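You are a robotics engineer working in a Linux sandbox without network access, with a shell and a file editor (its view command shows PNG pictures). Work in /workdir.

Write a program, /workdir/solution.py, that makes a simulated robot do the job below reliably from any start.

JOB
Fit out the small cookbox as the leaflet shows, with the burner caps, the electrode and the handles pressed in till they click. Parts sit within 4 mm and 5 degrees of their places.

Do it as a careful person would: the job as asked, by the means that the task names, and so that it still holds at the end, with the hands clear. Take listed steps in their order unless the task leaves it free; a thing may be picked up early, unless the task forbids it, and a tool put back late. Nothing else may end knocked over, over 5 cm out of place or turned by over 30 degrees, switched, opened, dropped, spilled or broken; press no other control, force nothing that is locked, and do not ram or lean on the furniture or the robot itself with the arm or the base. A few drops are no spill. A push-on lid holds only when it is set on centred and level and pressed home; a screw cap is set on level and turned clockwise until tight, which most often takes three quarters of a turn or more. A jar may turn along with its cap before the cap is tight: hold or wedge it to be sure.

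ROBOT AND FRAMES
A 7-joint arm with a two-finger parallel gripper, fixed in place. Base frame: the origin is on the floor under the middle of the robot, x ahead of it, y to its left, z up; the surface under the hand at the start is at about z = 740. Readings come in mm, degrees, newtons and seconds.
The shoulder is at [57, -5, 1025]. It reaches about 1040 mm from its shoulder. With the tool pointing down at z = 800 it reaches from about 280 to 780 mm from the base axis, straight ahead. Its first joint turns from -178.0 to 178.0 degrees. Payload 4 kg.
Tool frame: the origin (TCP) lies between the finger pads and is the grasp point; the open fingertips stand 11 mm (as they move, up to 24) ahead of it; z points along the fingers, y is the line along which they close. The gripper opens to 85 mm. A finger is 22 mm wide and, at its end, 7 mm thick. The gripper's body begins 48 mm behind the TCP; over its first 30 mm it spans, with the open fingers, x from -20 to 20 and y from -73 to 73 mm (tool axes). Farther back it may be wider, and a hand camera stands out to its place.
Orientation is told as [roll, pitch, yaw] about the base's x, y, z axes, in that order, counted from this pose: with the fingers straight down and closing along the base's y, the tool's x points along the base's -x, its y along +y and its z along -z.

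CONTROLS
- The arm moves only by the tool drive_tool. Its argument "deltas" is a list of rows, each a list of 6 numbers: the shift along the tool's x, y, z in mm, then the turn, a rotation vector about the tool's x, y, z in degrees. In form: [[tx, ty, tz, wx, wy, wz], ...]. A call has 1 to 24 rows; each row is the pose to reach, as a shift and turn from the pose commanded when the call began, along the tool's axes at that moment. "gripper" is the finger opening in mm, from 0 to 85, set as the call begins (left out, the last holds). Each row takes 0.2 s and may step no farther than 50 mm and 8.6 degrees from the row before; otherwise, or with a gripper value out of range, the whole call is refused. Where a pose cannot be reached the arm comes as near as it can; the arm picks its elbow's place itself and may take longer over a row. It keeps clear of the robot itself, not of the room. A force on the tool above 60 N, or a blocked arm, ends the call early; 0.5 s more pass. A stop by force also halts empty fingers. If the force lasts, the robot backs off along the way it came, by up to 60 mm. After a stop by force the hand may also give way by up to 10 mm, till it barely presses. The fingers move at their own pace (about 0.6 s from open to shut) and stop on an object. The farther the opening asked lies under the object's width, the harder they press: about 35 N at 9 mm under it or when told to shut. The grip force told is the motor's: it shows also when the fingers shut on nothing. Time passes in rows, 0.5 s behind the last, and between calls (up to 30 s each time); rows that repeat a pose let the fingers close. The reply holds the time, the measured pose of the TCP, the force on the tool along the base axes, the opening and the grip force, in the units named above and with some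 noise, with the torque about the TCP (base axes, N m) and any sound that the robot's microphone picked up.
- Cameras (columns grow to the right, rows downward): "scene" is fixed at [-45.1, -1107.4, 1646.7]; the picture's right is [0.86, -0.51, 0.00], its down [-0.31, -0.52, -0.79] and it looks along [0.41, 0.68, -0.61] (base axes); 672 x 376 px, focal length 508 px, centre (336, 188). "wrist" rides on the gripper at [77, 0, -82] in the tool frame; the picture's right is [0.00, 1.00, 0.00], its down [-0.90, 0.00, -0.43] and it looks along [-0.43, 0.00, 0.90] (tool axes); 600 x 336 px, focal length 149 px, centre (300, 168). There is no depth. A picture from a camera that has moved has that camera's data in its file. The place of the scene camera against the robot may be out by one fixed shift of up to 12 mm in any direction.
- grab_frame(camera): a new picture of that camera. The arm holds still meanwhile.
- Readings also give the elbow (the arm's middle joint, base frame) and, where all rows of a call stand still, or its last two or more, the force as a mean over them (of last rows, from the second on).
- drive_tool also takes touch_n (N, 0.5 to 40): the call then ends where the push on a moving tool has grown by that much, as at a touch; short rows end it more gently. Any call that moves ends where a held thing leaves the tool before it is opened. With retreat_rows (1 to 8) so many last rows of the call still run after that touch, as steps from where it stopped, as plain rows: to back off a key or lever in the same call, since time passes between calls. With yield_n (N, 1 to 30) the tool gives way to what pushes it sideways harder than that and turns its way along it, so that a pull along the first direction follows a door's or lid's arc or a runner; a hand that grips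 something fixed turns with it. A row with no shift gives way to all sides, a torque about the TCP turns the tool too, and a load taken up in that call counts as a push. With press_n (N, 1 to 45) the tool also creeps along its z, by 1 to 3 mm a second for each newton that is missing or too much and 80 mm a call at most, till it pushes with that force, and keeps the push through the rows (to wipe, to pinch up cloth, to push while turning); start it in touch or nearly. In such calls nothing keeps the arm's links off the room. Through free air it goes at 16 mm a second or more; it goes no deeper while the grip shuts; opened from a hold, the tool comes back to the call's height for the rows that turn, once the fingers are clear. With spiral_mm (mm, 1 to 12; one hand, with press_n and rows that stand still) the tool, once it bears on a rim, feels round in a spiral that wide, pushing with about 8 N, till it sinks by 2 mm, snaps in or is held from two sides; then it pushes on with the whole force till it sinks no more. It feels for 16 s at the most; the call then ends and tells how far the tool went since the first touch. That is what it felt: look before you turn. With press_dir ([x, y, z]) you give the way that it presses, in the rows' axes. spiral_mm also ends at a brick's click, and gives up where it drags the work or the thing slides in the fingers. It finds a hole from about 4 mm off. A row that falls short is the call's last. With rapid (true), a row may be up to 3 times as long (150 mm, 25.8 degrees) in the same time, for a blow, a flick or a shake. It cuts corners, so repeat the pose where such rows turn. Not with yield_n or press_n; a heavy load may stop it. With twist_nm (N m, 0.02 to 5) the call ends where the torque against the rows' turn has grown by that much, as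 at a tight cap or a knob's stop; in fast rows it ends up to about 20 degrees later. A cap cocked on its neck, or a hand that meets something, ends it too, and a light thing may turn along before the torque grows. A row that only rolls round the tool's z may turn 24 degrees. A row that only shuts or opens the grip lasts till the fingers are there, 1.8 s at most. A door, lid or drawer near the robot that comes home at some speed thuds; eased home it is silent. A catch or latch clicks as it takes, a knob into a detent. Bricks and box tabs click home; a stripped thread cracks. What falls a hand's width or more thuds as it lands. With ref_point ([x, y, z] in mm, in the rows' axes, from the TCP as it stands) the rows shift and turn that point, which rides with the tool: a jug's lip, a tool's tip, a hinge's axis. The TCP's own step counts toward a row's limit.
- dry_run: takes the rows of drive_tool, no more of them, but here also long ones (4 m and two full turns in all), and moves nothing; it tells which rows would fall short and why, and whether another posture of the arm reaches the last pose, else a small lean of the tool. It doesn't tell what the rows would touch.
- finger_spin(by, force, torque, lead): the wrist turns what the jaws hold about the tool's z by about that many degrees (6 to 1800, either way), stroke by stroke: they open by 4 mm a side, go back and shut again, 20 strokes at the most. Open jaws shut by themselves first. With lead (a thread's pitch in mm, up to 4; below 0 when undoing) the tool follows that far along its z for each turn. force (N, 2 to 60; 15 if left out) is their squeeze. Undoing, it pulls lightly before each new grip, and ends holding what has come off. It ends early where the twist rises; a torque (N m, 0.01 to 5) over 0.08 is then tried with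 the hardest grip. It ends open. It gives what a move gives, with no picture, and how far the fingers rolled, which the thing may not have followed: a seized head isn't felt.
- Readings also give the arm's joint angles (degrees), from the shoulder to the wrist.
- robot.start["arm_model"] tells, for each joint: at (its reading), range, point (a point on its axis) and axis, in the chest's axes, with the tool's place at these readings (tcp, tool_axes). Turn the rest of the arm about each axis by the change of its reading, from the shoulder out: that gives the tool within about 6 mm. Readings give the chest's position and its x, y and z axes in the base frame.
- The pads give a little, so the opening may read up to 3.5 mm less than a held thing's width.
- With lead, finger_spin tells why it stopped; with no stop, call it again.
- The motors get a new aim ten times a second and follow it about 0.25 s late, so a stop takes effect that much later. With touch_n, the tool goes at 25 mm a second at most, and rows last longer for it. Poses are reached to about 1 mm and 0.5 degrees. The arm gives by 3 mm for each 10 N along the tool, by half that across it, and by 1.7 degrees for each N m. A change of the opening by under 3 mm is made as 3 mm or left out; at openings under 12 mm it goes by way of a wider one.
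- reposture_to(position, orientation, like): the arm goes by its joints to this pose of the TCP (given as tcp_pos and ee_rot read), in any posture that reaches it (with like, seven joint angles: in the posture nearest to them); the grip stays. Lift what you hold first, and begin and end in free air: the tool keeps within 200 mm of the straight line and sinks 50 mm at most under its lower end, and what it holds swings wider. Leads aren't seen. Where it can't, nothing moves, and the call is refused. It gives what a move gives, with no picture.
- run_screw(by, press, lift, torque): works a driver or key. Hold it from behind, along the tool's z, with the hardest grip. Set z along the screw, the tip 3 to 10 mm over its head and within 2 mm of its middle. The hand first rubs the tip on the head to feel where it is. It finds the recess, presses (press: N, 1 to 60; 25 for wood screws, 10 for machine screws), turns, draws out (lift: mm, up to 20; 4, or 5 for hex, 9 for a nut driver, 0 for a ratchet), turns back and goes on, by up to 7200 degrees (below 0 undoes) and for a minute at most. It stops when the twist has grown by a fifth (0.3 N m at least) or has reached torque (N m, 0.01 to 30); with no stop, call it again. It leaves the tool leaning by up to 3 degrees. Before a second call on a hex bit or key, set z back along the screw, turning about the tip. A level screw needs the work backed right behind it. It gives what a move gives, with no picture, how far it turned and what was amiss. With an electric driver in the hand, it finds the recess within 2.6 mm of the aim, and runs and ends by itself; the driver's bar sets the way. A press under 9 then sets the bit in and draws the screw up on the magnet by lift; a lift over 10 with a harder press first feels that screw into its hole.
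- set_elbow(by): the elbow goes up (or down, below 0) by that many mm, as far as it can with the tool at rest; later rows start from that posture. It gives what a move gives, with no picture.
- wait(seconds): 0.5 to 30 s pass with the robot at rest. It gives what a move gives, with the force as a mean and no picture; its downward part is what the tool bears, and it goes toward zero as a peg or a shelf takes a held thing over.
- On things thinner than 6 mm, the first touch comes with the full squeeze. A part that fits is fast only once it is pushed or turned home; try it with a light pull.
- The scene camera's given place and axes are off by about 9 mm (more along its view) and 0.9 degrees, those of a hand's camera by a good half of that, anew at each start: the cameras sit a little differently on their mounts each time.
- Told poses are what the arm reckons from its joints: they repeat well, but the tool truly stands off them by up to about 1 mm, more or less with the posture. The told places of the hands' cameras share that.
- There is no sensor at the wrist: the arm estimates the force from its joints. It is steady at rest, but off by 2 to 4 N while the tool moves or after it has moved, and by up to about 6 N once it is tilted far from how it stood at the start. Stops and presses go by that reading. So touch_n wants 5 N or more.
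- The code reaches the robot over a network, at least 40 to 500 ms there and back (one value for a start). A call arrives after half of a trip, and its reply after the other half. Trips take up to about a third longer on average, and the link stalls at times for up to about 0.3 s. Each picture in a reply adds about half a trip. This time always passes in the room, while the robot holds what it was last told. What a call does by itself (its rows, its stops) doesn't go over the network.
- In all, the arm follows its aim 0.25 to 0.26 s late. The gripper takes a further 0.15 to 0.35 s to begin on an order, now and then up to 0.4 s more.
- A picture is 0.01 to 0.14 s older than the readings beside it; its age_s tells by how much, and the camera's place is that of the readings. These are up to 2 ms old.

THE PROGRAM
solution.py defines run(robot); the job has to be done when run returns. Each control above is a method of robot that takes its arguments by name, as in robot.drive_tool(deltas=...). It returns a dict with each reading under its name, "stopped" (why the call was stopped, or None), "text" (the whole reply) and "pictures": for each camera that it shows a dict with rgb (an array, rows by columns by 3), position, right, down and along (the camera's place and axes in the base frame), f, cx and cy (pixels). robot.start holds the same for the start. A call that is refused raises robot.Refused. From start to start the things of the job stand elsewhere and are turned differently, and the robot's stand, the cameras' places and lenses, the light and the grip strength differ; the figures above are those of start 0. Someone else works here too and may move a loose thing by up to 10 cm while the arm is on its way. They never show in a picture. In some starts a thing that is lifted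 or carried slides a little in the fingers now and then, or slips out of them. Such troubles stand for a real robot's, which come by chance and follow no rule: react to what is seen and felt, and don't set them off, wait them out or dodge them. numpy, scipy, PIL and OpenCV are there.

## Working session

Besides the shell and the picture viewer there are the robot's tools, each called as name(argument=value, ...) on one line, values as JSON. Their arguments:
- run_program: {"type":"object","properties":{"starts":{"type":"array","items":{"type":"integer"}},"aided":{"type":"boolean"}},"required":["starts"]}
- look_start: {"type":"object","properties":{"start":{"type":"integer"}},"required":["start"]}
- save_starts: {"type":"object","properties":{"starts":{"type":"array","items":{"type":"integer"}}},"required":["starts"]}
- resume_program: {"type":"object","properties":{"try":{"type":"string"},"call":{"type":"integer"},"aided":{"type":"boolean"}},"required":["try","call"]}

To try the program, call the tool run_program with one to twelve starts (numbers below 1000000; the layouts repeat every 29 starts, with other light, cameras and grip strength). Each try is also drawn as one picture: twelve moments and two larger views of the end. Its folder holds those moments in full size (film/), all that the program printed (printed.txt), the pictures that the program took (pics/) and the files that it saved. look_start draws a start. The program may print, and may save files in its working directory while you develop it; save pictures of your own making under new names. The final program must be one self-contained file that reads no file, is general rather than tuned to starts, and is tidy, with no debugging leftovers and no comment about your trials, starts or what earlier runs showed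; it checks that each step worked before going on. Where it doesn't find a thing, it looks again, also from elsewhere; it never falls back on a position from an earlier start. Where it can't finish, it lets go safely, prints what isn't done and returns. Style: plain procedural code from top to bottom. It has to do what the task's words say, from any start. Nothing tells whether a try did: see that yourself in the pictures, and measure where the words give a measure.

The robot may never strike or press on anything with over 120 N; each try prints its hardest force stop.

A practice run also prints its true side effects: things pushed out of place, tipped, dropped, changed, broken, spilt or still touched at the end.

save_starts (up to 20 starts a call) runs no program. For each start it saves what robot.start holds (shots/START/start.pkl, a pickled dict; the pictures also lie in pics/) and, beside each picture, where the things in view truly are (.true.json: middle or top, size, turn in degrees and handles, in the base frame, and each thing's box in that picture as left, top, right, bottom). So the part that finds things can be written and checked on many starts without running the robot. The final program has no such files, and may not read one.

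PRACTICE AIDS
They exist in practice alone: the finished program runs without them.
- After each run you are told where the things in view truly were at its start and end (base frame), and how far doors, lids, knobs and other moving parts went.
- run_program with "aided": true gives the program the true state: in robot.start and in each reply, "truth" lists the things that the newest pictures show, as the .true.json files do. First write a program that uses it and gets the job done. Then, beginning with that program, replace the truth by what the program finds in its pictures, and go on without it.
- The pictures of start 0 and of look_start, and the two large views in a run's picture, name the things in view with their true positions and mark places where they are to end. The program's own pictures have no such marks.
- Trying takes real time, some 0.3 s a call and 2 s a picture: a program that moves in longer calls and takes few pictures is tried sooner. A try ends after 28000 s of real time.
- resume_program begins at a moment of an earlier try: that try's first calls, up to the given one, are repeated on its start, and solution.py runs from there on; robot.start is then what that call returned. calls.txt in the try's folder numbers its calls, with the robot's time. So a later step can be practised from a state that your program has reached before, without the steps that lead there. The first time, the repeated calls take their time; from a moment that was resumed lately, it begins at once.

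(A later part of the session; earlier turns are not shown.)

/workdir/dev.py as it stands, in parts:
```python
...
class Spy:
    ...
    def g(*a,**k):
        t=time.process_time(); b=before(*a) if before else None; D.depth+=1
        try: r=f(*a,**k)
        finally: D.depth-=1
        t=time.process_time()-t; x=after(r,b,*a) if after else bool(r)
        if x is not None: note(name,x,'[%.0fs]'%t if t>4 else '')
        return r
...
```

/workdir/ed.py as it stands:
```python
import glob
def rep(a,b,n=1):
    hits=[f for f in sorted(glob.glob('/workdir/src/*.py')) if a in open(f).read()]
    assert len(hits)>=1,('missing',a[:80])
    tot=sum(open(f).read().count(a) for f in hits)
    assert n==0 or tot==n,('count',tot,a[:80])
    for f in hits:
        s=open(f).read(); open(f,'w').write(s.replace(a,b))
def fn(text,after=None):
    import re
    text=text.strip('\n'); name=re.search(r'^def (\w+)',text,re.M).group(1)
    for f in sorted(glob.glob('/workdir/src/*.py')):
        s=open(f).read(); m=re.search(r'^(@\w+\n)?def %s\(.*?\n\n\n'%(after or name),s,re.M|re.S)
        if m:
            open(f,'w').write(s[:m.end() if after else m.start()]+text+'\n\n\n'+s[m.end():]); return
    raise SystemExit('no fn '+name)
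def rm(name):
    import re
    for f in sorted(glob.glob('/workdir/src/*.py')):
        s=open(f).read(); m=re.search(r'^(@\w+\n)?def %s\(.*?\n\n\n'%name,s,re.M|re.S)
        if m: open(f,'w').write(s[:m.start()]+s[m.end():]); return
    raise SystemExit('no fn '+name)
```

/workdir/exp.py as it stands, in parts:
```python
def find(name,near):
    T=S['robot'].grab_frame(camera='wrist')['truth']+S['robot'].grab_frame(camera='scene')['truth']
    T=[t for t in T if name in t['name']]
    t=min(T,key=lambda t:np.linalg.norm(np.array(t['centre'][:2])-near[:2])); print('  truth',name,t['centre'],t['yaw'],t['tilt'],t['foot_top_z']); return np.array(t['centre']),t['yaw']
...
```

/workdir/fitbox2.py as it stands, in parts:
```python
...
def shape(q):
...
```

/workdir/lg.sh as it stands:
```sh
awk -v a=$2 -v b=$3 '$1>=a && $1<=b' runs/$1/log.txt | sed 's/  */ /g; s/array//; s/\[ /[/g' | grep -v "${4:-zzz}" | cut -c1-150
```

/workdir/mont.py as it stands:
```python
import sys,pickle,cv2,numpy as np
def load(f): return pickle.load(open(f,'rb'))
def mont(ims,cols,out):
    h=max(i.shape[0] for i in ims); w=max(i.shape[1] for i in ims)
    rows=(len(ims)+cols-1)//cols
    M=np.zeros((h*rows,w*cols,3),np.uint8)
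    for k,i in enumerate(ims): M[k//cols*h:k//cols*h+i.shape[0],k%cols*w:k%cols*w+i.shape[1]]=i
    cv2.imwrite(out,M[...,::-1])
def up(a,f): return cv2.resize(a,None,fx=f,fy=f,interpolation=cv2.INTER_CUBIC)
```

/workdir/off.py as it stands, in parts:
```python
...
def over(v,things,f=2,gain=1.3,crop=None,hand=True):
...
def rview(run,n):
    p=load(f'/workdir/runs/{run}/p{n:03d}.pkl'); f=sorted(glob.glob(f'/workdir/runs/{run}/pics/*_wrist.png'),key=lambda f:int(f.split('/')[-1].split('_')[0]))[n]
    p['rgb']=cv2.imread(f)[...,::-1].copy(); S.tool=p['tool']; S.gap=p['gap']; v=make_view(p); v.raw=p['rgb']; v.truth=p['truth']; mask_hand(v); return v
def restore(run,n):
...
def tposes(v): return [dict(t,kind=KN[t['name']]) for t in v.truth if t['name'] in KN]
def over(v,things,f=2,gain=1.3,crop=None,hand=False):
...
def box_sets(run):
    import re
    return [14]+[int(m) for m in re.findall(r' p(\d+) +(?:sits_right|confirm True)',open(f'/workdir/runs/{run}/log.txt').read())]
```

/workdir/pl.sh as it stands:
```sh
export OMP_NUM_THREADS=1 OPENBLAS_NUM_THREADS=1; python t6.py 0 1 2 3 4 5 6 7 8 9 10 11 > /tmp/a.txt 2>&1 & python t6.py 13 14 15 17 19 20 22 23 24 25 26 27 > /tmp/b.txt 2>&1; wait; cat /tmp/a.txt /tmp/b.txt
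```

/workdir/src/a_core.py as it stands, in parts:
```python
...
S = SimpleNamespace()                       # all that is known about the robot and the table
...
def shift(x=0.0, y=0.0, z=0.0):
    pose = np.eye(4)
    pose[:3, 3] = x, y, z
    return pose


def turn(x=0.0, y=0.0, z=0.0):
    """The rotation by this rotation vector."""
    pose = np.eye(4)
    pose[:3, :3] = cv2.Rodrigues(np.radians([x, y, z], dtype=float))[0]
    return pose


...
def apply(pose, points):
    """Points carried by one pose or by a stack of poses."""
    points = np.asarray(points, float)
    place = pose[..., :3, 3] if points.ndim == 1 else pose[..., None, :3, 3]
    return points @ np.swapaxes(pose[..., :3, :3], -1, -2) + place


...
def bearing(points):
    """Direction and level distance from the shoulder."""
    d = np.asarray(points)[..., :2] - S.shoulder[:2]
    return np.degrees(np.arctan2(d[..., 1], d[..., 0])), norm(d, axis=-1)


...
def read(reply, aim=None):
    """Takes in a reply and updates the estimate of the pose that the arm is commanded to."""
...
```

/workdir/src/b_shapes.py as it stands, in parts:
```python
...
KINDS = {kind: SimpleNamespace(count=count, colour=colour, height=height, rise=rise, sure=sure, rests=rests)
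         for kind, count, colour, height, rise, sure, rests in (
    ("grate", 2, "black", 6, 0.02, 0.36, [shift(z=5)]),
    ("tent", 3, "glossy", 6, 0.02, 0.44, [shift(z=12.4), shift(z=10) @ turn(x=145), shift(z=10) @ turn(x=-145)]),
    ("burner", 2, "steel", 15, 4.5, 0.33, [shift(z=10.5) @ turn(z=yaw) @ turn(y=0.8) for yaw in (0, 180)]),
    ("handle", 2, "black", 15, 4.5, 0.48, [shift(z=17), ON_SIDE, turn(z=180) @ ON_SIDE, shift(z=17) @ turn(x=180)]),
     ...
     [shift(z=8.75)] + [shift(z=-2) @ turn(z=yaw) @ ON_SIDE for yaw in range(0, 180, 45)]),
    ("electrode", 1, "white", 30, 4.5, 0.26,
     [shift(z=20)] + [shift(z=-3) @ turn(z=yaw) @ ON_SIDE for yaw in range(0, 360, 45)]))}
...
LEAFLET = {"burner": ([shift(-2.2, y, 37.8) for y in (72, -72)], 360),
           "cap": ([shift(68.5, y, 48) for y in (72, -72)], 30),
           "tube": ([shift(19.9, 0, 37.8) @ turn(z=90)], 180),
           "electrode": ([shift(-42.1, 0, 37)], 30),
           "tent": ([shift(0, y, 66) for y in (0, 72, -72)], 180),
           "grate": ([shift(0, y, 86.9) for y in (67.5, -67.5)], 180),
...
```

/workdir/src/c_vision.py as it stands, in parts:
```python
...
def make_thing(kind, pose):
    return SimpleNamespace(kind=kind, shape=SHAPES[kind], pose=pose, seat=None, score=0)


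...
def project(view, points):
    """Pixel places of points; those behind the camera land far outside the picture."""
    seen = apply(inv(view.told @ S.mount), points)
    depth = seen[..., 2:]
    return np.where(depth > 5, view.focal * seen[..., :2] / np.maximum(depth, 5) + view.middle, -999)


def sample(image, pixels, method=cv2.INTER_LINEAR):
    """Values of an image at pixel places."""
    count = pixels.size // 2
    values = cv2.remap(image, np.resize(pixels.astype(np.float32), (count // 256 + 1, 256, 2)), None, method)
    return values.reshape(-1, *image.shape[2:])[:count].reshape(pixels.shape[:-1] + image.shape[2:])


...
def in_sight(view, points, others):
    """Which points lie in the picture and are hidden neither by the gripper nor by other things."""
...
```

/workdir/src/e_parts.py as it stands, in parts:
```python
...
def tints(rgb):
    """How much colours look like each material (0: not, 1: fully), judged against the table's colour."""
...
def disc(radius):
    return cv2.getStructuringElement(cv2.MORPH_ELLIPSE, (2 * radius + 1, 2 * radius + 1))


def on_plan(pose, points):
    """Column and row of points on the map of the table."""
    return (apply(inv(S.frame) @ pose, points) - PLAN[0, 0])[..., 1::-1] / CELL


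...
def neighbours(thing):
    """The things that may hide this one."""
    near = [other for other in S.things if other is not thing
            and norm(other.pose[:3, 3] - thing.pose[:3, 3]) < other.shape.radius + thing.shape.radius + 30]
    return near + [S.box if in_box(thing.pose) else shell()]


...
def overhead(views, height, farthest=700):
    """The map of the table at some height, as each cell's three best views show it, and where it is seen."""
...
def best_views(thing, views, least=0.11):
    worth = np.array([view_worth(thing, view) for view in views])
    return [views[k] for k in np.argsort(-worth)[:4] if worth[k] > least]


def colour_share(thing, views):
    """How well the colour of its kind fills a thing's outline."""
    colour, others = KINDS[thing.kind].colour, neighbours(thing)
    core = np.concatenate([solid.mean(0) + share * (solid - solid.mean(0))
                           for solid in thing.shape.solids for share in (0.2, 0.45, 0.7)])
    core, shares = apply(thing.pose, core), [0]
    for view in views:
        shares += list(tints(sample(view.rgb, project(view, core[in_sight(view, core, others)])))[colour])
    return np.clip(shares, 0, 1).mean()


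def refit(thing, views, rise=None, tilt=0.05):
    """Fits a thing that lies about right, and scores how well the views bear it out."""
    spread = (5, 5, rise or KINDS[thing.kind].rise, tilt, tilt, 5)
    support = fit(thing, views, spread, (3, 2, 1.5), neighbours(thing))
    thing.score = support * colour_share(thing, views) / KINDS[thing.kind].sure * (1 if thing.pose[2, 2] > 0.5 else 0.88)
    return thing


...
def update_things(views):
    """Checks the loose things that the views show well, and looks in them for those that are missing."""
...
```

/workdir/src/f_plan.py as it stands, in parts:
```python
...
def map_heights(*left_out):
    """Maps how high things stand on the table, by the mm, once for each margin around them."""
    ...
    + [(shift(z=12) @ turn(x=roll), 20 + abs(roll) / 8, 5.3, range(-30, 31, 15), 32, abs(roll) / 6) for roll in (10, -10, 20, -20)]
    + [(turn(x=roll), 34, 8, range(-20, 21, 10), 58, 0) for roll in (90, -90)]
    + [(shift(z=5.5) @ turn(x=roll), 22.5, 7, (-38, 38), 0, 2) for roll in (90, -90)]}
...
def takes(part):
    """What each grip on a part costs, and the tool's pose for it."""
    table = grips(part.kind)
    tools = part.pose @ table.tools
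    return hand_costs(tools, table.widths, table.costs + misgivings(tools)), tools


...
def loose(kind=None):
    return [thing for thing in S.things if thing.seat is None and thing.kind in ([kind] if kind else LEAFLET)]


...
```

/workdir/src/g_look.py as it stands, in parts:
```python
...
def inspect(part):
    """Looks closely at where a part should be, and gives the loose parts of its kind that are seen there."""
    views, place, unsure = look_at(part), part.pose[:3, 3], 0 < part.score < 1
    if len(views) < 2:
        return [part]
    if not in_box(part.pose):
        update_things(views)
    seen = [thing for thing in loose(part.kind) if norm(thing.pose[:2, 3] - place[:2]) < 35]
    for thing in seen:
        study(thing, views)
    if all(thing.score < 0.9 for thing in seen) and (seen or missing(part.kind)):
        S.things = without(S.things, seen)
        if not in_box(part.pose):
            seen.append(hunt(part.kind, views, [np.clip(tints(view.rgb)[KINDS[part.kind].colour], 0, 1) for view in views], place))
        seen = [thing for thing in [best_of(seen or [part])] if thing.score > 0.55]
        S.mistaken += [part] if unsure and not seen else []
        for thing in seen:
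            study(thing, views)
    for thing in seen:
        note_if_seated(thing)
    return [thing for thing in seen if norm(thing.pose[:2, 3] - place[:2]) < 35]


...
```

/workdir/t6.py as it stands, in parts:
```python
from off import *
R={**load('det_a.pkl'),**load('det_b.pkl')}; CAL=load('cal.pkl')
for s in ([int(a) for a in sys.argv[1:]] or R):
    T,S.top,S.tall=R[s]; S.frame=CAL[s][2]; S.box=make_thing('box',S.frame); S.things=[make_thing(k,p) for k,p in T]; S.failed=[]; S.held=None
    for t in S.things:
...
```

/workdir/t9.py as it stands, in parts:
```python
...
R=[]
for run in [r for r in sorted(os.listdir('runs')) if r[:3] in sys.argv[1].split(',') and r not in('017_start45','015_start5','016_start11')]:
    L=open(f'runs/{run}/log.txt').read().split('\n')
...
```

```bash
cd /workdir && sed -i 's/S.failed=\[\]; S.held=None/S.failed=[]; S.held=None; S.inland=2*cv2.distanceTransform(S.top,cv2.DIST_L2,5)/' t6.py && time bash pl.sh
```

```text
0 bu 1.4(3,10) lay84:6.6(23,22) 0.7|ca 0.2 0.3|tu 3.2(10,10)|el 0.9|te 0.4 0.3 slide79:6.4(24,24) 0.4|gr 0.1 2.9(10,10)|ha 2.0(10,10) 2.5 23s
1 bu 1.3 1.4(7,10)|ca 0.5 0.5|tu slide79:5.7 0.4|el 1.5|te 0.4 0.4 0.8|gr 0.1 0.7(10,10)|ha 2.3(2,10) lay200:21.4(45,45) 10.8(58,37) 20s
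2 bu 1.9(4,10) 2.6|ca 0.2 0.6|tu 2.5(10,10)|el 0.5|te 0.5 0.1 1.6(10,10)|gr 0.0 0.6|ha 3.4(10,10) 4.0(14,14) 15s
3 bu 1.5(5,10) 7.3(22,31)|ca 0.2 1.9|tu slide99:5.9 0.4|el 0.4|te 1.1 0.5 2.4(20,20)|gr 0.1 slide159:7.0(20,20) 0.2|ha 2.6 2.8 21s
4 bu 2.0(5,10) 2.2|ca 0.9 1.2|tu 3.8(10,10)|el 1.1|te 1.0 0.8(10,10) slide99:6.4(24,24) 0.2|gr 0.0 0.4|ha 1.9(10,10) 2.1(10,10) 16s
5 bu 1.4(2,10) 1.7|ca 0.8(10,10) 1.1(10,10)|tu slide31:7.3 2.0|el |te 0.5 0.5 slide139:7.6(24,24) 0.2|gr 0.1 slide160:6.8(20,20) 0.1|ha 2.6(3,10) lay301:19.7(45,45) 8.1(58,33) 14s
6 bu 1.6(5,10) 2.1|ca 1.1 1.9(10,10)|tu lay380:6.0(20,20) 0.1|el 0.4|te 0.3 0.3 3.8(20,20)|gr 0.1 0.1|ha 2.0(10,10) 2.6 17s
7 bu 0.7(8,20) 1.3|ca 0.4 0.5|tu slide21:30.7 slide6:15.1 lay625:6.3 0.0|el 0.4|te 0.3 1.5(10,10) slide119:6.8(24,24) 0.2|gr 0.1 2.0|ha 2.4(3,10) 2.8(10,10) 18s
8 bu 1.5(5,10) 2.8|ca 0.1 1.1|tu slide179:7.0 0.3|el 0.8|te 0.4 0.3 0.8|gr 0.0 5.6(10,10)|ha 2.4 2.6 23s
9 bu 1.5(3,10) 1.9|ca 0.3 0.6|tu slide79:5.7 0.3|el 0.4|te 0.4 0.2 1.0(10,10)|gr 0.1 0.3|ha 2.5 2.5 17s
10 bu 1.5(3,10) 2.0|ca 0.1 3.5(10,10)|tu lay552:8.6(10,10) 0.0|el 0.5|te 0.3 0.1 0.2|gr 0.1 0.2|ha 2.2 2.8(11,0) 16s
11 bu 1.6(5,10) 1.9|ca 0.2 0.3|tu 0.9|el 5.6|te 0.4 0.5 2.2(20,20)|gr 0.1 slide79:5.5 0.3|ha 2.8 lay306:85.7(10,10) lay0:68.7(32,58) lay0:14.8(32,32) 6.8(58,33) 16s
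13 bu 1.6(5,10) 1.9|ca 0.2 3.1|tu slide59:5.7 0.6|el |te 0.5 0.2 slide44:5.5(12,12) 0.4|gr 0.1 slide119:6.2 0.2|ha 2.5(2,10) slide79:21.4(8,8) NONE 23s
14 bu 1.5(5,10) 1.7(7,10)|ca 0.0 1.2|tu slide119:5.8 0.1|el 0.4|te 0.4 0.1 2.6(20,20)|gr 0.1 0.1|ha 2.7 3.6(10,10) 20s
15 bu 0.3(4,10) 2.2|ca 0.0 2.3(10,10)|tu 0.6|el 0.4|te 0.4 0.6 0.2|gr 0.1 4.0(10,10)|ha 2.2(11,10) 3.5 16s
17 bu 1.7(5,10) 1.9|ca 0.2 1.9(10,10)|tu lay448:6.4(14,14) 0.0|el 0.4|te 0.3 1.1 slide79:6.3(24,24) 0.3|gr 0.1 4.9(10,10)|ha 1.9(10,10) 2.6 18s
19 bu 1.5(2,10) 2.0|ca 1.1 2.1(10,10)|tu 0.1|el 0.7|te 0.4 0.1 slide59:6.0(24,24) 0.2|gr 0.2 1.5(10,10)|ha 2.4(1,10) lay252:22.5(45,45) 9.2(58,37) 18s
20 bu 1.4(3,10) 2.0|ca 0.3 1.3(10,10)|tu slide99:6.1 0.3|el 0.3|te 0.3 0.4 slide179:9.2(36,36) 0.3|gr 0.1 0.3|ha 2.2(8,10) 6.0(14,14) 20s
22 bu 1.6(4,10) 1.8|ca 0.4 0.5|tu slide119:12.7 0.6|el 0.4|te 0.2 3.0 slide119:7.6(36,36) 0.1|gr 0.1 0.3|ha 2.4 2.6(10,10) 27s
23 bu 1.5(1,10) 1.9|ca 0.0 0.1|tu slide139:6.3 0.2|el 0.4|te 0.3 1.2 slide59:5.8(12,12) 0.3|gr 0.0 0.1|ha 4.8(10,10) lay129:19.8(45,45) 9.4(58,37) 25s
24 bu 1.7(5,10) 1.9|ca 0.0 0.1|tu 5.5(32,32)|el 0.3|te 0.4 0.2 2.9(20,20)|gr 0.1 4.8(10,10)|ha 2.4(5,10) 2.9(10,10) 15s
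25 bu 0.3(4,10) 1.5|ca 0.1 0.3|tu slide119:6.1 0.4|el 1.3|te 0.4 0.6 1.9(20,20)|gr 0.1 0.2|ha 2.3(3,10) 2.4(2,10) 15s
26 bu 1.3 1.4(5,10)|ca 0.4 0.4|tu 1.2|el 0.3|te 0.4 0.9(10,10) slide179:9.2(36,36) 0.2|gr 0.1 5.4(10,10)|ha 2.2(6,10) 2.6 13s
27 bu 1.5(1,20) 2.2|ca 1.3 7.0|tu slide31:8.3 2.6|el 0.3|te 0.2 0.3 2.6(20,20)|gr 0.0 0.4|ha 2.5 3.3(10,10) 18s
real	3m49.907s
user	7m10.615s
sys	0m11.132s
```

```bash
cd /workdir && cat > t.py <<'E'
from off import *
R={**load('det_a.pkl'),**load('det_b.pkl')}; CAL=load('cal.pkl'); I=[]
for s,kind in ((13,'handle'),(7,'tube')):
    T,S.top,S.tall=R[s]; S.frame=CAL[s][2]; S.box=make_thing('box',S.frame); S.things=[make_thing(k,p) for k,p in T]; S.failed=[]; S.held=None; S.inland=2*cv2.distanceTransform(S.top,cv2.DIST_L2,5)
    order=list(LEAFLET); S.things=[t for t in S.things if t.kind not in order[:order.index(kind)]]
    for t in loose(kind):
        q=inv(S.frame)@t.pose; map_heights(t); c,tools=takes(t); print(s,q[:3,3],q[:3,0],q[:3,2],bearing(t.pose[:3,3]),np.isfinite(c).sum(),c.min())
    print(apply(inv(S.frame),S.shoulder))
    map_heights(); h=S.heights[0].reshape(840,-1)[100:560,380:980][::-1,::-1]; a=cv2.applyColorMap(np.uint8(np.clip(h*4+30,0,255)),cv2.COLORMAP_JET); a[S.top.repeat(2,0).repeat(2,1)[100:560,380:980][::-1,::-1]==0]=0; I.append(a)
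mont(I,2,'v/a.png')
E
python t.py; grep "handle" runs/016_start13/log.txt | grep "study\|>>" | head -12 | sed 's/  */ /g' | cut -c1-140
```

```text
13 [-224.41   77.84   21.3 ] [-0.  1. -0.] [0.13 0.   0.99] (np.float64(-48.83954064991642), np.float64(353.2543319275754)) 365 0.724402043788563
13 [-154.34  -99.97    8.48] [0.62 0.78 0.02] [ 0.77 -0.62  0.14] (np.float64(-70.47834841761451), np.float64(468.2187717063284)) 0 inf
[-576.85  101.8   284.82]
7 [-255.11  -98.39   10.45] [-0.01  1.    0.07] [-0.04 -0.07  1.  ] (np.float64(-9.46789088927528), np.float64(358.5806908034219)) 0 inf
[-608.7   -38.77  285.52]
1714 c962 p321 study handle [-222.2 75.4 17. ] yaw90 tilt0 s0.73 TRUE[-1. 1.7 5.7] y-0.0 t0 views 3 
1714 c962 p321 study handle [-223. 77.1 22.8] yaw-90 tilt1 s1.68 TRUE[-0.2 0. -0.1] y-0.0 t0 views 3 
1714 c962 p321 >> seat handle cost 1.7 lean 1,0 grip [ 0. 0. 31.] to [ -0.1 -155.4 83.1] yaw-0 tilt0
1744 c982 p327 study handle [ -40.7 -138.2 94.3] yaw158 tilt2 s1.31 TRUE[2.7 6. 7.3] y18.6 t90 views 4 
1764 c988 p330 study handle [ -40.4 -136.6 96.2] yaw158 tilt12 s1.17 TRUE[2.4 4.3 5.5] y19.2 t90 views 3 
1764 c988 p330 >> seat handle cost 1.7 lean 12,0 grip [ 0. 0. 31.] to [ -0.1 155.3 83.1] yaw-180 tilt0
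1783 c1001 p334 study handle [ -40.8 -137.8 96.3] yaw158 tilt12 s1.27 TRUE[2. 4.9 5.4] y37.2 t90 views 3 
1783 c1001 p334 >> seat handle cost 3.1 lean 12,0 grip [-30. 0. 31.] to [ -0.1 155.3 83.1] yaw-180 tilt0
1839 c1040 p344 study handle [ 0.8 151.8 85.3] yaw180 tilt14 s1.15 TRUE[-1.2 8. 2.4] y-12.0 t90 views 3 
1839 c1040 p344 >> seat handle cost 2.4 lean 14,0 grip [ 0. 0. 31.] to [ 0. 155.1 83.2] yaw180 tilt0
1890 c1079 p354 study handle [ 0.2 152.8 84.8] yaw180 tilt9 s1.08 TRUE[-0.7 8.4 2.9] y-5.6 t90 views 3 
1890 c1079 p354 >> seat handle cost 4.8 lean 9,0 grip [30. 0. 31.] to [ -0.2 -155.4 83.2] yaw180 tilt0
```

View /workdir/v/a.png

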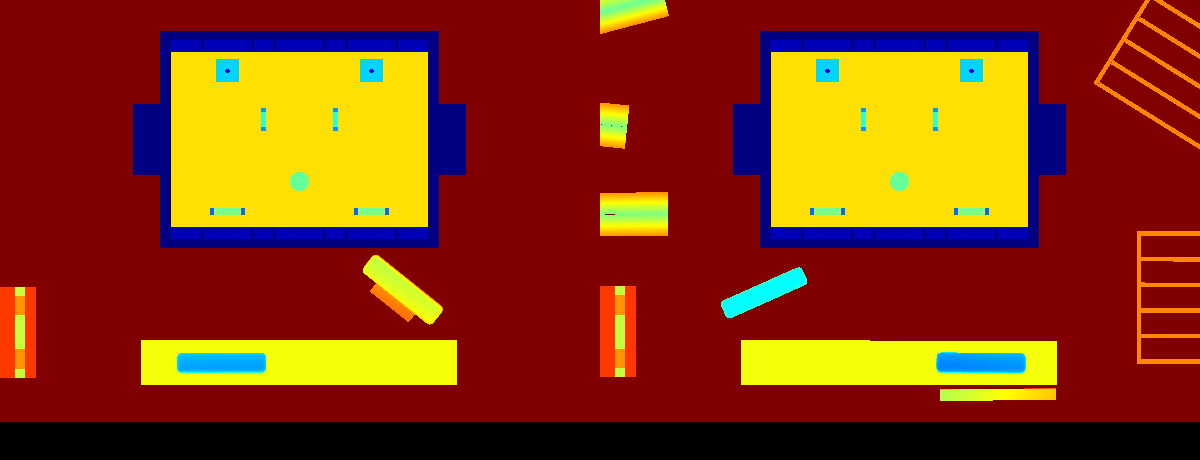

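```bash
cd /workdir && python - <<'E'
from ed import *
rep('''[(turn(x=roll), 34, 8, range(-20, 21, 10), 58, 0) for roll in (90, -90)]''','''[(turn(x=roll), 34, depth, range(-20, 21, 10), 58, 8 - depth) for roll in (90, -90) for depth in (8, 4.5)]''')
E
for s in 46 50 51 53 55; do echo == $s; grep "electrode" runs/017_start$s/log.txt | tr ';' '\n' | grep electrode | sed 's/  */ /g' | cut -c1-120 | head -14; done
```

```text
== 46
 +electrode [-264.3 201.4 19.1] yaw-9 tilt0 s0.89 TRUE[-0.2 0.3 1.1] t0 [25s]
 220 c103 p47 update_things +electrode [-263.8 202.1 20. ] yaw9 tilt0 s0.83 TRUE[-0.7 -0.3 0.2] t0
 -electrode [5s]
 336 c163 p67 update_things +electrode [-263.7 201.1 20.6] yaw-0 tilt0 s0.90 TRUE[-0.9 0.6 -0.5] t0
 -electrode [5s]
 389 c194 p77 update_things +electrode [-263.8 200.6 20.3] yaw9 tilt0 s0.57 TRUE[-0.8 1.1 -0.1] t0
 -electrode 
 439 c223 p87 study electrode [-264.1 201.9 20. ] yaw30 tilt0 s0.85 TRUE[-0.4 -0.1 0.2] t0 views 3 
 439 c223 p87 hunt electrode [-264.3 201.8 20.6] yaw-175 tilt0 s0.72 TRUE[-0.3 -0.1 -0.4] t0 [7s]
 439 c223 p87 study electrode [-264.2 201.8 20. ] yaw17 tilt0 s0.84 TRUE[-0.4 -0.1 0.2] t0 views 3 
 439 c223 p87 >> seat electrode cost 0.3 lean 0,0 grip [ 0. 0. 18.] to [-42.2 -0.1 37.2] yaw30 tilt0
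 489 c248 p94 confirm True electrode s1.00 TRUE[-0.8 0.7 -0.1] t0 
== 50
 +electrode [-193.5 184.9 20.3] yaw17 tilt0 s0.66 TRUE[ 0.9 -0.5 0.6] t0 [22s]
 109 c54 p27 update_things +electrode [-193.4 184.1 19.3] yaw17 tilt0 s0.76 TRUE[0.8 0.3 1.6] t0
 -electrode 
 162 c84 p37 update_things +electrode [-193. 185.4 20.6] yaw17 tilt0 s1.05 TRUE[ 0.3 -1. 0.3] t0
 -electrode 
 +electrode [-281.6 116.2 29.9] yaw-0 tilt0 s0.37 TRUE[88.9 68.2 -9. ] t0
 -electrode [4s]
 316 c176 p67 update_things -electrode 
 364 c215 p76 next_move NONE electrode 
 372 c223 p80 hunt electrode [-101.7 82. 96. ] yaw-124 tilt97 s0.12 TRUE[-90.9 102.4 -75.1] t0 [9s]
 402 c243 p90 update_things +electrode [-193.5 184.4 20.3] yaw-9 tilt0 s0.69 TRUE[ 0.9 -0. 0.6] t0 [5s]
 402 c243 p90 search electrode missing True [15s]
 413 c249 p93 update_things +electrode [-193.5 186. 21.1] yaw9 tilt0 s0.69 TRUE[ 0.9 -1.6 -0.2] t0
 -electrode [4s]
== 51
 +electrode [-165.7 -94. 20.7] yaw17 tilt0 s0.64 TRUE[-0.2 -1.3 -0.2] t0 [28s]
 263 c113 p47 update_things +electrode [-165.9 -96. 22. ] yaw-9 tilt0 s0.66 TRUE[-0. 0.7 -1.5] t0
 -electrode 
 +electrode [-166.6 -93.6 20.4] yaw-8 tilt0 s0.95 TRUE[ 0.7 -1.8 0.1] t0
 -electrode 
 546 c250 p86 update_things +electrode [-165.9 -94.4 21.2] yaw-18 tilt0 s0.69 TRUE[ 0. -0.9 -0.7] t0
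 -electrode 
 546 c250 p86 study electrode [-166.2 -94.5 20. ] yaw-173 tilt0 s0.55 TRUE[ 0.3 -0.8 0.5] t0 views 3 
 546 c250 p86 hunt electrode [-165.8 -94.5 21.2] yaw24 tilt2 s0.64 TRUE[-0.1 -0.8 -0.7] t0 [9s]
 546 c250 p86 study electrode [-165.9 -94.5 20.1] yaw-143 tilt2 s0.59 TRUE[ 0. -0.9 0.4] t0 views 3 
 546 c250 p86 >> seat electrode cost 0.3 lean 2,0 grip [ 0. 0. 18.] to [-42.1 0.1 37.1] yaw-120 tilt0
 603 c275 p93 confirm True electrode s1.00 TRUE[ 0.5 -1.8 0.5] t0 
== 53
 +electrode [-180.9 204.2 20.1] yaw18 tilt0 s0.98 TRUE[0.4 1.4 0.4] t0 [18s]
 +electrode [-180.7 204.2 20.1] yaw17 tilt0 s0.77 TRUE[0.2 1.4 0.4] t0
 -electrode [4s]
 339 c174 p67 update_things +electrode [-181.1 204.4 19.6] yaw18 tilt0 s0.55 TRUE[0.6 1.3 0.8] t0
 -electrode 
 +electrode [-180.7 204.4 20.1] yaw-17 tilt0 s0.67 TRUE[0.2 1.2 0.3] t0
 -electrode [5s]
 439 c237 p81 study electrode [-180.7 204.4 20. ] yaw119 tilt0 s0.67 TRUE[0.2 1.2 0.5] t0 views 3 
 439 c237 p81 hunt electrode [-247.8 364.2 95.5] yaw-115 tilt34 s0.49 TRUE[ 67.3 -158.6 -75. ] t0 [7s]
 439 c237 p81 study electrode [-180.7 204.4 20. ] yaw118 tilt0 s0.67 TRUE[0.2 1.2 0.5] t0 views 3 
 439 c237 p81 >> seat electrode cost 0.1 lean 0,0 grip [ 0. 0. 18.] to [-42. 0. 36.9] yaw90 tilt0
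 490 c262 p88 confirm True electrode s1.00 TRUE[0.7 1.2 0.5] t0 
== 55
 +electrode [-176.7 218.3 19.7] yaw18 tilt0 s1.15 TRUE[ 0.6 -0.3 0.6] t0 [15s]
 +electrode [-176. 218.1 19.5] yaw-0 tilt0 s1.00 TRUE[-0.2 -0. 0.8] t0
 -electrode 
 271 c143 p57 update_things +electrode [-108.1 -125.5 30. ] yaw-9 tilt0 s1.26 TRUE[-68. 343.6 -9.7] t0
 -electrode 
 359 c197 p74 next_move NONE electrode 
 373 c203 p77 study electrode [ -82.8 -134.9 34.8] yaw94 tilt1 s0.44 views 3 
 384 c211 p81 hunt electrode [-183.5 103.8 4. ] yaw162 tilt104 s0.01 TRUE[ 7.4 114.2 16.3] t0 [7s]
 416 c231 p91 update_things +electrode [-176.7 218.2 19.7] yaw9 tilt0 s1.06 TRUE[ 0.5 -0.2 0.5] t0 
 416 c231 p91 search electrode missing False [9s]
 425 c237 p94 study electrode [-176.5 218.3 20. ] yaw143 tilt0 s1.11 TRUE[ 0.3 -0.3 0.3] t0 views 3 
 425 c237 p94 >> seat electrode cost 0.2 lean 0,0 grip [ 0. 0. 18.] to [-42.4 0.2 36.8] yaw60 tilt0
 464 c262 p101 confirm True electrode s1.00 TRUE[ 1. -0.2 0.4] t0 
```

```bash
cd /workdir && cat > t.py <<'E'
from off import *
I=[]
for run,n in (('017_start46',87),('017_start50',93),('017_start51',86),('017_start53',81),('017_start55',94),('017_start50',67)):
    restore(run,n)
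    for k in range(n-2,n+1):
        v=rview(run,k); t=[t for m in range(15,25) for t in tposes(rview(run,m)) if t['kind']=='electrode'][0]
        a=over(v,[],5,1,(np.array(t['centre']),210,260)); I.append(a)
        c=sample(v.rgb,project(v,np.array(t['centre'])+np.array([[0,0,11.],[0,0,0],[0,0,-7]])))
        if k==n: print(run,S.table_colour,c.round().tolist(),tints(c)['white'])
mont(I,9,'v/a.png')
E
python t.py; bash lg.sh 017_start51 408 546 "update_th\|note_if"
```

```text
017_start46 [183.97 150.46 118.41] [[186.0, 159.0, 138.0], [186.0, 158.0, 137.0], [160.0, 133.0, 115.0]] [1.02 0.99 0.94]
017_start50 [163.33 143.15 111.14] [[180.0, 164.0, 145.0], [145.0, 121.0, 95.0], [137.0, 116.0, 90.0]] [1.32 0.1  0.06]
017_start51 [160.94 141.97 116.98] [[165.0, 151.0, 141.0], [175.0, 162.0, 151.0], [163.0, 149.0, 136.0]] [1.29 1.28 1.11]
017_start53 [171.44 155.57 128.83] [[192.0, 180.0, 166.0], [136.0, 120.0, 97.0], [130.0, 114.0, 93.0]] [ 1.11 -0.13 -0.12]
017_start55 [161.32 132.09 106.71] [[176.0, 151.0, 135.0], [133.0, 106.0, 85.0], [126.0, 101.0, 80.0]] [ 1.09 -0.07 -0.16]
017_start50 [163.33 143.15 111.14] [[156.0, 137.0, 113.0], [133.0, 112.0, 89.0], [117.0, 99.0, 78.0]] [0.61 0.26 0.2 ]
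 408 c190 p66 check_box True [0. -1.6 0. ] s0.32 TRUE[0.4 -1.9] y-0.1 t0 
 408 c190 p66 confirm True cap s1.00 TRUE[1. -2. 0.3] t0 
 408 c190 p66 seat True 
 422 c196 p69 study tube [132.6 -53.5 7. ] yaw94 tilt0 s1.93 TRUE[0.6 -1.8 0.5] y-0.0 t0 ripple 1 0.022 views 3 
 422 c196 p69 >> slide tube cost 12.6 lean 0,0 grip [-0. -8. 29.7] to [153.4 -171.6 7. ] yaw94 tilt0
 438 c200 p70 reach_for (([0., 0., 0.]), 's0.00', '') 
 442 c201 p70 feel (True, 'left -0.4', '') 
 453 c206 p70 slide True 
 470 c213 p73 study tube [154. -169.6 7. ] yaw94 tilt0 s1.60 TRUE[-0.2 -1.7 0.5] y-0.1 t0 ripple -1 0.073 views 3 
 470 c213 p73 >> seat tube cost 0.5 lean 0,0 grip [0. 0. 19.5] to [19.9 0. 38. ] yaw-90 tilt0
 480 c217 p74 reach_for (([0.1, -0.3, 0. ]), 's0.72', 'TRUE[-0.2 -1.7 0.5] y-0.1 t0') 
 485 c220 p75 look_in_hand [-0.1 -0.1 0.1 -0. 0.1 -0. ] s0.53 TRUE[-0.1 -1.2 0.5] y-0.3 t0 
 488 c221 p75 pick (True, 12.0) 
 497 c225 p76 look_in_hand [-0.1 0. -0.1 0. 0.3 0. ] s0.68 TRUE[0.5 -1.8 0.3] y-0.0 t0 
 497 c225 p76 check_box True [0.2 -0.9 -0. ] s0.20 TRUE[0.2 -1. ] y-0.1 t0 
 503 c228 p76 feel (True, 'left 0.6', ([19.5, -0.5, 38.4])) 
 517 c238 p80 check_box True [-0.1 1. 0.1] s0.31 TRUE[0.4 -1.9] y-0.2 t0 
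 517 c238 p80 confirm False tube s1.84 TRUE[0.2 -2. -2.3] y0.5 t0 
 517 c238 p80 seat False 
 531 c244 p83 study tube [19.5 -1.5 38.7] yaw-90 tilt3 s1.72 TRUE[-0.1 -1.4 -0.2] y0.0 t0 ripple 1 0.074 views 3 
 546 c250 p86 study electrode [-166.2 -94.5 20. ] yaw-173 tilt0 s0.55 TRUE[0.3 -0.8 0.5] t0 views 3 
 546 c250 p86 hunt electrode [-165.8 -94.5 21.2] yaw24 tilt2 s0.64 TRUE[-0.1 -0.8 -0.7] t0 [9s]
 546 c250 p86 study electrode [-165.9 -94.5 20.1] yaw-143 tilt2 s0.59 TRUE[0. -0.9 0.4] t0 views 3 
 546 c250 p86 >> seat electrode cost 0.3 lean 2,0 grip [0. 0. 18.] to [-42.1 0.1 37.1] yaw-120 tilt0
```

View /workdir/v/a.png

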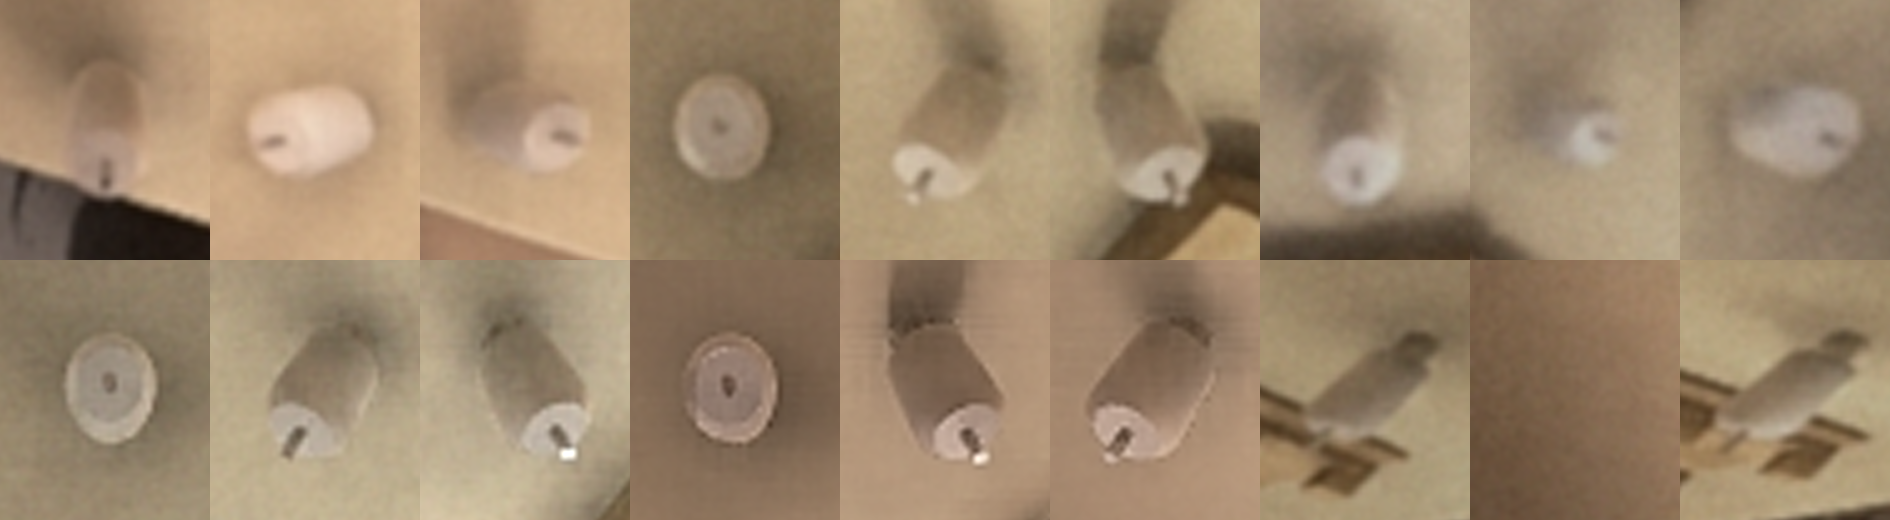

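```bash
cd /workdir && cp -r src old/src_ctx5 && python - <<'E'
from ed import *
fn('''
def gleam(thing, views):
    """How well the upper side of a white thing stands out from its surroundings; its flanks mirror the table."""
    body = thing.shape.solids[0]
    core, shares = apply(thing.pose, body * [0.65, 0.65, 0.9]), []
    top = core[core[:, 2] > np.percentile(core[:, 2], 75) - 0.1]
    for view in views:
        seen = in_sight(view, top, neighbours(thing))
        if seen.mean() > 0.5:
            inside = sample(view.rgb, project(view, top[seen]))
            outside = sample(view.rgb, cv2.convexHull(np.float32(project(view, apply(thing.pose, 1.7 * body)))))
            lighter = np.log(np.percentile(inside[:, 2] + 8, 60) / np.percentile(outside[..., 2] + 8, 75))
            shares.append(np.clip(lighter / 0.16, 0, 1) * np.clip(np.median(tints(inside)["white"]), 0, 1))
    return np.mean(shares or [0])
''',after='colour_share')
rep('''    thing.score = support * colour_share(thing, views) / KINDS[thing.kind].sure * (1 if thing.pose[2, 2] > 0.5 else 0.88)
''','''    colour = (gleam if thing.kind == "electrode" else colour_share)(thing, views)
    thing.score = support * colour / KINDS[thing.kind].sure * (1 if thing.pose[2, 2] > 0.5 else 0.88)
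''')
E
cat > t10.py <<'E'
from off import *
import os,re,off
for run in [r for r in sorted(os.listdir('runs')) if r[:3] in sys.argv[1].split(',') and r not in('017_start45','017_start54')]:
    T=[t for m in range(5,25) for t in tposes(rview(run,m)) if t['kind']=='electrode']
    if not T: print(run,'not seen'); continue
    c=np.array(T[-1]['centre']); L=open(f'runs/{run}/log.txt').read(); L=L[:L.find('>> seat electrode')]; o=[]
    for n in [24]+sorted({int(x) for x in re.findall(r' p(\d+) +study .*views 3',L)})[-6:]:
        restore(run,max(n,25)); V=[rview(run,k) for k in ([*range(5,11),*range(15,25)] if n==24 else range(n-2,n+1))]
        S.things=[t for t in S.things if t.kind!='electrode']; got=[]
        st=off.settle; off.settle=lambda *a:(got.append(st(*a)),make_thing('electrode',got[-1].pose))[1]
        K=off.KINDS; off.KINDS=type('D',(dict,),{'items':lambda s:[('electrode',s['electrode'])]})(K); update_things(V); off.KINDS=K; off.settle=st
        e=make_thing('electrode',shift(*c)); bv=best_views(e,V,.3)
        f=lambda x:'%.1f'%max(x) if x else '-'
        o.append('%s,%s/%s'%(f([refit(e,best_views(e,V)).score] if bv else []),f([g.score for g in got if norm(g.pose[:3,3]-c)<5]),f([g.score for g in got if norm(g.pose[:3,3]-c)>5])))
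    print(run,*o,flush=True)
E
export OMP_NUM_THREADS=1 OPENBLAS_NUM_THREADS=1; (python t10.py 015,016 > v/o1.txt &  python t10.py 017 > v/o2.txt; wait); cat v/o1.txt v/o2.txt
```

```text
015_start0 0.9,0.9/0.0 -,1.7/0.2 2.1,2.2/0.0 1.9,1.9/0.0 1.9,1.9/0.0 1.7,1.8/0.1 0.9,0.8/0.1
015_start1 0.8,0.7/0.2 -,-/0.0 -,-/0.4 -,-/0.1 0.4,0.5/0.0 0.2,0.2/0.0 0.7,0.8/0.1
015_start2 2.1,2.1/0.4 2.1,2.1/0.1 2.2,2.2/0.1 2.3,2.3/0.2 -,-/0.3 2.5,2.5/0.1 1.8,1.8/0.1
015_start3 1.8,1.8/0.1 2.1,-/1.2 2.4,2.5/0.1 -,-/0.5 2.1,2.1/0.5 1.4,-/0.3 1.4,1.4/0.3
015_start4 0.1,0.1/0.2 -,-/0.1 -,-/0.2 0.8,0.8/0.0 0.7,0.7/0.2 2.1,2.1/2.1 0.5,0.5/0.2
015_start5 0.9,-/0.2 1.3,1.3/0.1 -,-/0.3 2.1,2.1/0.1 -,-/0.0 -,-/0.2 1.3,1.3/0.6
015_start6 0.9,0.9/0.5 2.1,2.1/0.1 1.9,1.9/0.1 1.6,1.9/0.0 0.8,0.8/0.0 -,-/0.4 0.5,0.5/0.0
015_start7 1.7,1.6/0.2 1.0,1.0/0.1 -,-/0.8 -,-/0.0 -,-/0.1 -,-/0.0 1.5,1.5/0.1
015_start8 2.3,2.3/0.4 2.4,2.4/0.2 2.6,2.6/0.0 2.2,2.2/0.0 1.6,-/0.1 2.6,2.6/0.0 2.0,2.0/0.0
015_start9 1.2,1.2/0.1 1.4,1.4/0.0 -,-/0.1 1.4,1.4/0.2 -,-/0.0 -,-/0.0 -,-/0.0
016_start10 1.3,1.5/0.2 0.2,0.2/0.1 0.1,-/0.1 1.4,1.3/0.2 -,-/0.4 -,-/0.4 2.1,2.1/0.2
016_start11 1.0,1.0/0.3 -,-/0.4 -,-/0.0 2.8,2.8/0.0 -,-/0.7 -,-/0.6 1.8,1.8/0.0
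016_start13 1.7,-/0.3 2.3,2.3/0.1 2.5,-/0.1 -,-/1.0 -,-/0.5 -,-/0.3 1.8,1.7/0.0
016_start14 1.4,1.4/0.1 1.7,1.7/- -,-/0.2 -,-/0.3 1.3,-/1.2 1.7,1.8/0.3 1.8,1.8/0.0
017_start44 1.7,1.6/0.1 -,-/0.1 2.0,2.0/0.0 1.3,1.5/0.7 1.7,1.7/0.3 0.8,0.8/0.0 2.2,2.1/0.0
017_start46 -,-/0.8 1.7,1.7/0.2 1.7,1.7/0.0 -,-/0.4 1.6,1.7/0.4 1.4,1.3/0.1 1.0,1.0/0.0
017_start47 2.2,2.2/0.0 2.6,2.7/0.0 2.1,2.1/0.1 1.5,1.4/0.1 -,-/0.5 -,-/0.5 2.3,2.3/0.1
017_start48 0.7,0.7/0.2 -,-/0.4 -,-/1.1 1.5,1.5/0.1 1.6,1.6/0.3 0.5,-/0.3 1.3,1.3/0.1
017_start49 1.4,1.4/0.2 1.1,1.1/0.0 0.6,0.6/0.0 -,-/0.0 1.9,1.9/0.1 0.6,0.6/0.0 1.3,1.3/0.2
017_start50 0.8,0.8/0.1 -,-/0.2 0.3,0.3/0.1 -,-/0.0 1.1,1.0/0.0 -,-/0.8 1.5,1.5/0.1
017_start51 0.8,0.8/0.2 1.0,1.0/0.1 1.1,1.1/0.1 -,-/0.1 -,-/0.2 -,-/0.0 0.8,0.8/0.1
017_start52 1.9,1.8/0.2 2.1,2.1/0.1 -,-/0.2 2.2,2.3/0.2 2.5,2.5/0.1 -,-/0.1 1.2,1.2/0.0
017_start53 1.6,1.4/0.3 2.0,1.9/0.0 1.8,1.7/0.3 -,-/0.0 1.7,1.7/0.0 0.9,0.8/0.2 1.1,1.1/0.1
017_start55 1.8,1.8/0.3 2.0,2.0/0.2 -,-/0.1 1.9,1.9/0.0 1.4,1.4/0.1 -,-/0.0 2.0,2.0/0.1
```

```bash
cd /workdir && python - <<'E'
from ed import *
rep('''            lighter = np.log(np.percentile(inside[:, 2] + 8, 60) / np.percentile(outside[..., 2] + 8, 75))
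            shares.append(np.clip(lighter / 0.16, 0, 1) * np.clip(np.median(tints(inside)["white"]), 0, 1))
''','''            own, other = (np.log(rgb + 8) @ [[0, 0], [0, -13], [6, 13]] for rgb in (inside, outside[:, 0]))
            lead = np.percentile(own, 60, axis=0) - np.percentile(other, 75, axis=0)      # lighter, or bluer
            shares.append(np.clip([lead.max(), np.median(tints(inside)["white"])], 0, 1).prod())
''')
rep('''("electrode", 1, "white", 30, 4.5, 0.26,''','''("electrode", 1, "white", 30, 4.5, 0.28,''')
E
cat > t.py <<'E'
from off import *
I=[]
for run in ('015_start5','016_start13','017_start46','015_start4'):
    restore(run,25); V=[rview(run,k) for k in ([*range(5,11),*range(15,25)] if '46' not in run else [*range(15,21),*range(25,35)])]
    if '46' in run: restore(run,35)
    c=np.array([t for v in V for t in tposes(v) if t['kind']=='electrode'][-1]['centre']); print(run,apply(inv(S.frame),c))
    col,seen=overhead(V,30); tint=np.average(np.sort(tints(col)['white'],axis=0),0,(2,2,1))
    room = S.top & cv2.erode(np.uint8(S.tall == 0), disc(3 + 15))
    a=np.uint8(col[0]); a[room==0]//=2; b=np.uint8(np.clip(tint,0,1)*255)[...,None].repeat(3,2); p=tuple(on_plan(shift(),c).astype(int).tolist())
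    for im in(a,b): cv2.circle(im,p,12,(255,0,0)); I.append(im[40:380][::-1,::-1])
mont(I,2,'v/a.png')
E
python t.py; export OMP_NUM_THREADS=1 OPENBLAS_NUM_THREADS=1; (python t10.py 015,016 > v/o1.txt &  python t10.py 017 > v/o2.txt; wait); cat v/o1.txt v/o2.txt
```

```text
015_start5 [-261.04  255.35   20.81]
016_start13 [-170.95 -170.4    19.67]
017_start46 [-264.54  201.75   20.16]
015_start4 [-140.96  -94.35   19.99]
015_start0 1.0,1.0/0.2 -,1.6/0.2 2.0,2.0/0.2 1.8,1.7/0.1 1.9,1.9/0.5 1.9,2.0/0.3 1.5,1.5/0.3
015_start1 1.0,1.0/0.3 -,-/0.0 -,-/0.4 -,-/0.1 1.4,1.5/0.1 1.4,1.4/0.8 1.4,1.3/0.2
015_start2 1.9,1.9/0.4 1.9,1.9/0.2 2.1,2.1/0.1 2.1,2.2/0.2 -,-/0.3 2.3,2.3/0.3 1.7,1.7/0.1
015_start3 1.6,1.6/0.1 2.0,-/1.1 2.2,2.3/0.3 -,-/0.5 1.9,2.0/0.5 1.7,-/0.3 1.9,1.8/0.3
015_start4 0.4,0.4/0.2 -,-/0.4 -,-/0.2 1.1,1.1/0.3 0.9,0.9/0.3 2.0,2.0/1.9 0.9,0.9/0.4
015_start5 0.9,-/0.2 1.3,1.3/0.1 -,-/0.3 2.0,2.0/0.3 -,-/0.0 -,-/0.1 1.2,1.2/0.5
015_start6 1.1,1.1/0.4 2.0,2.0/0.6 1.8,1.8/0.3 1.4,1.7/0.8 1.2,1.2/0.2 -,-/0.4 1.2,1.2/0.4
015_start7 1.5,1.5/0.3 1.3,1.3/0.1 -,-/0.7 -,-/0.0 -,-/0.2 -,-/0.2 1.5,1.5/0.1
015_start8 2.1,2.2/0.4 2.3,2.3/0.2 2.4,2.4/0.2 2.0,2.1/0.3 1.5,-/1.1 2.4,2.4/0.4 1.9,1.9/0.1
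015_start9 1.3,1.3/0.2 1.7,1.7/0.2 -,-/0.3 1.8,1.8/0.4 -,-/0.0 -,-/0.0 -,-/0.2
016_start10 1.4,1.4/0.3 1.6,1.6/0.1 1.5,-/0.7 2.0,2.0/0.2 -,-/0.4 -,-/0.6 2.0,2.0/0.2
016_start11 1.2,1.2/0.3 -,-/0.4 -,-/0.0 2.6,2.6/0.4 -,-/0.7 -,-/0.6 1.7,1.8/0.3
016_start13 1.6,-/0.2 2.2,2.1/0.3 2.3,-/0.6 -,-/0.9 -,-/0.4 -,-/0.3 1.6,1.6/0.0
016_start14 1.3,1.3/0.2 1.6,1.6/- -,-/0.2 -,-/0.3 1.2,-/1.1 1.6,1.6/0.3 1.7,1.7/0.0
017_start44 1.6,1.6/0.2 -,-/0.2 1.9,1.9/0.0 1.9,1.9/0.6 1.8,1.8/0.4 1.2,1.2/0.1 2.0,2.0/0.0
017_start46 -,-/0.7 1.6,1.6/0.2 1.7,1.7/0.0 -,-/0.3 1.5,1.6/0.3 1.2,1.2/0.1 0.9,0.9/0.1
017_start47 2.0,2.0/0.1 2.5,2.5/0.3 2.0,2.0/0.2 1.7,1.8/0.2 -,-/0.4 -,-/0.5 2.1,2.1/0.1
017_start48 1.2,1.2/0.2 -,-/0.3 -,-/1.7 1.9,1.9/0.2 2.0,2.0/0.3 2.0,-/0.8 1.5,1.5/0.2
017_start49 1.3,1.3/0.3 1.5,1.5/0.0 1.1,1.1/0.5 -,-/0.0 1.9,1.9/0.1 1.4,1.4/0.4 1.8,1.8/0.2
017_start50 1.0,1.0/0.1 -,-/0.2 0.6,0.6/0.3 -,-/0.2 1.0,1.0/0.0 -,-/0.8 1.4,1.4/0.1
017_start51 0.8,0.8/0.2 1.0,1.0/0.1 1.1,1.1/0.2 -,-/0.2 -,-/0.2 -,-/0.1 0.8,0.8/0.1
017_start52 1.8,1.7/0.3 1.9,1.9/0.2 -,-/0.5 2.1,2.1/1.0 2.3,2.4/0.3 -,-/0.1 1.6,1.6/0.1
017_start53 1.5,1.3/0.2 1.9,1.9/0.0 1.8,1.9/0.4 -,-/0.3 1.6,1.6/0.1 1.2,1.2/0.2 1.3,1.3/0.2
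017_start55 1.7,1.7/0.2 2.0,2.0/0.3 -,-/0.1 1.7,1.8/0.2 1.6,1.6/0.2 -,-/0.0 2.1,2.1/0.1
```

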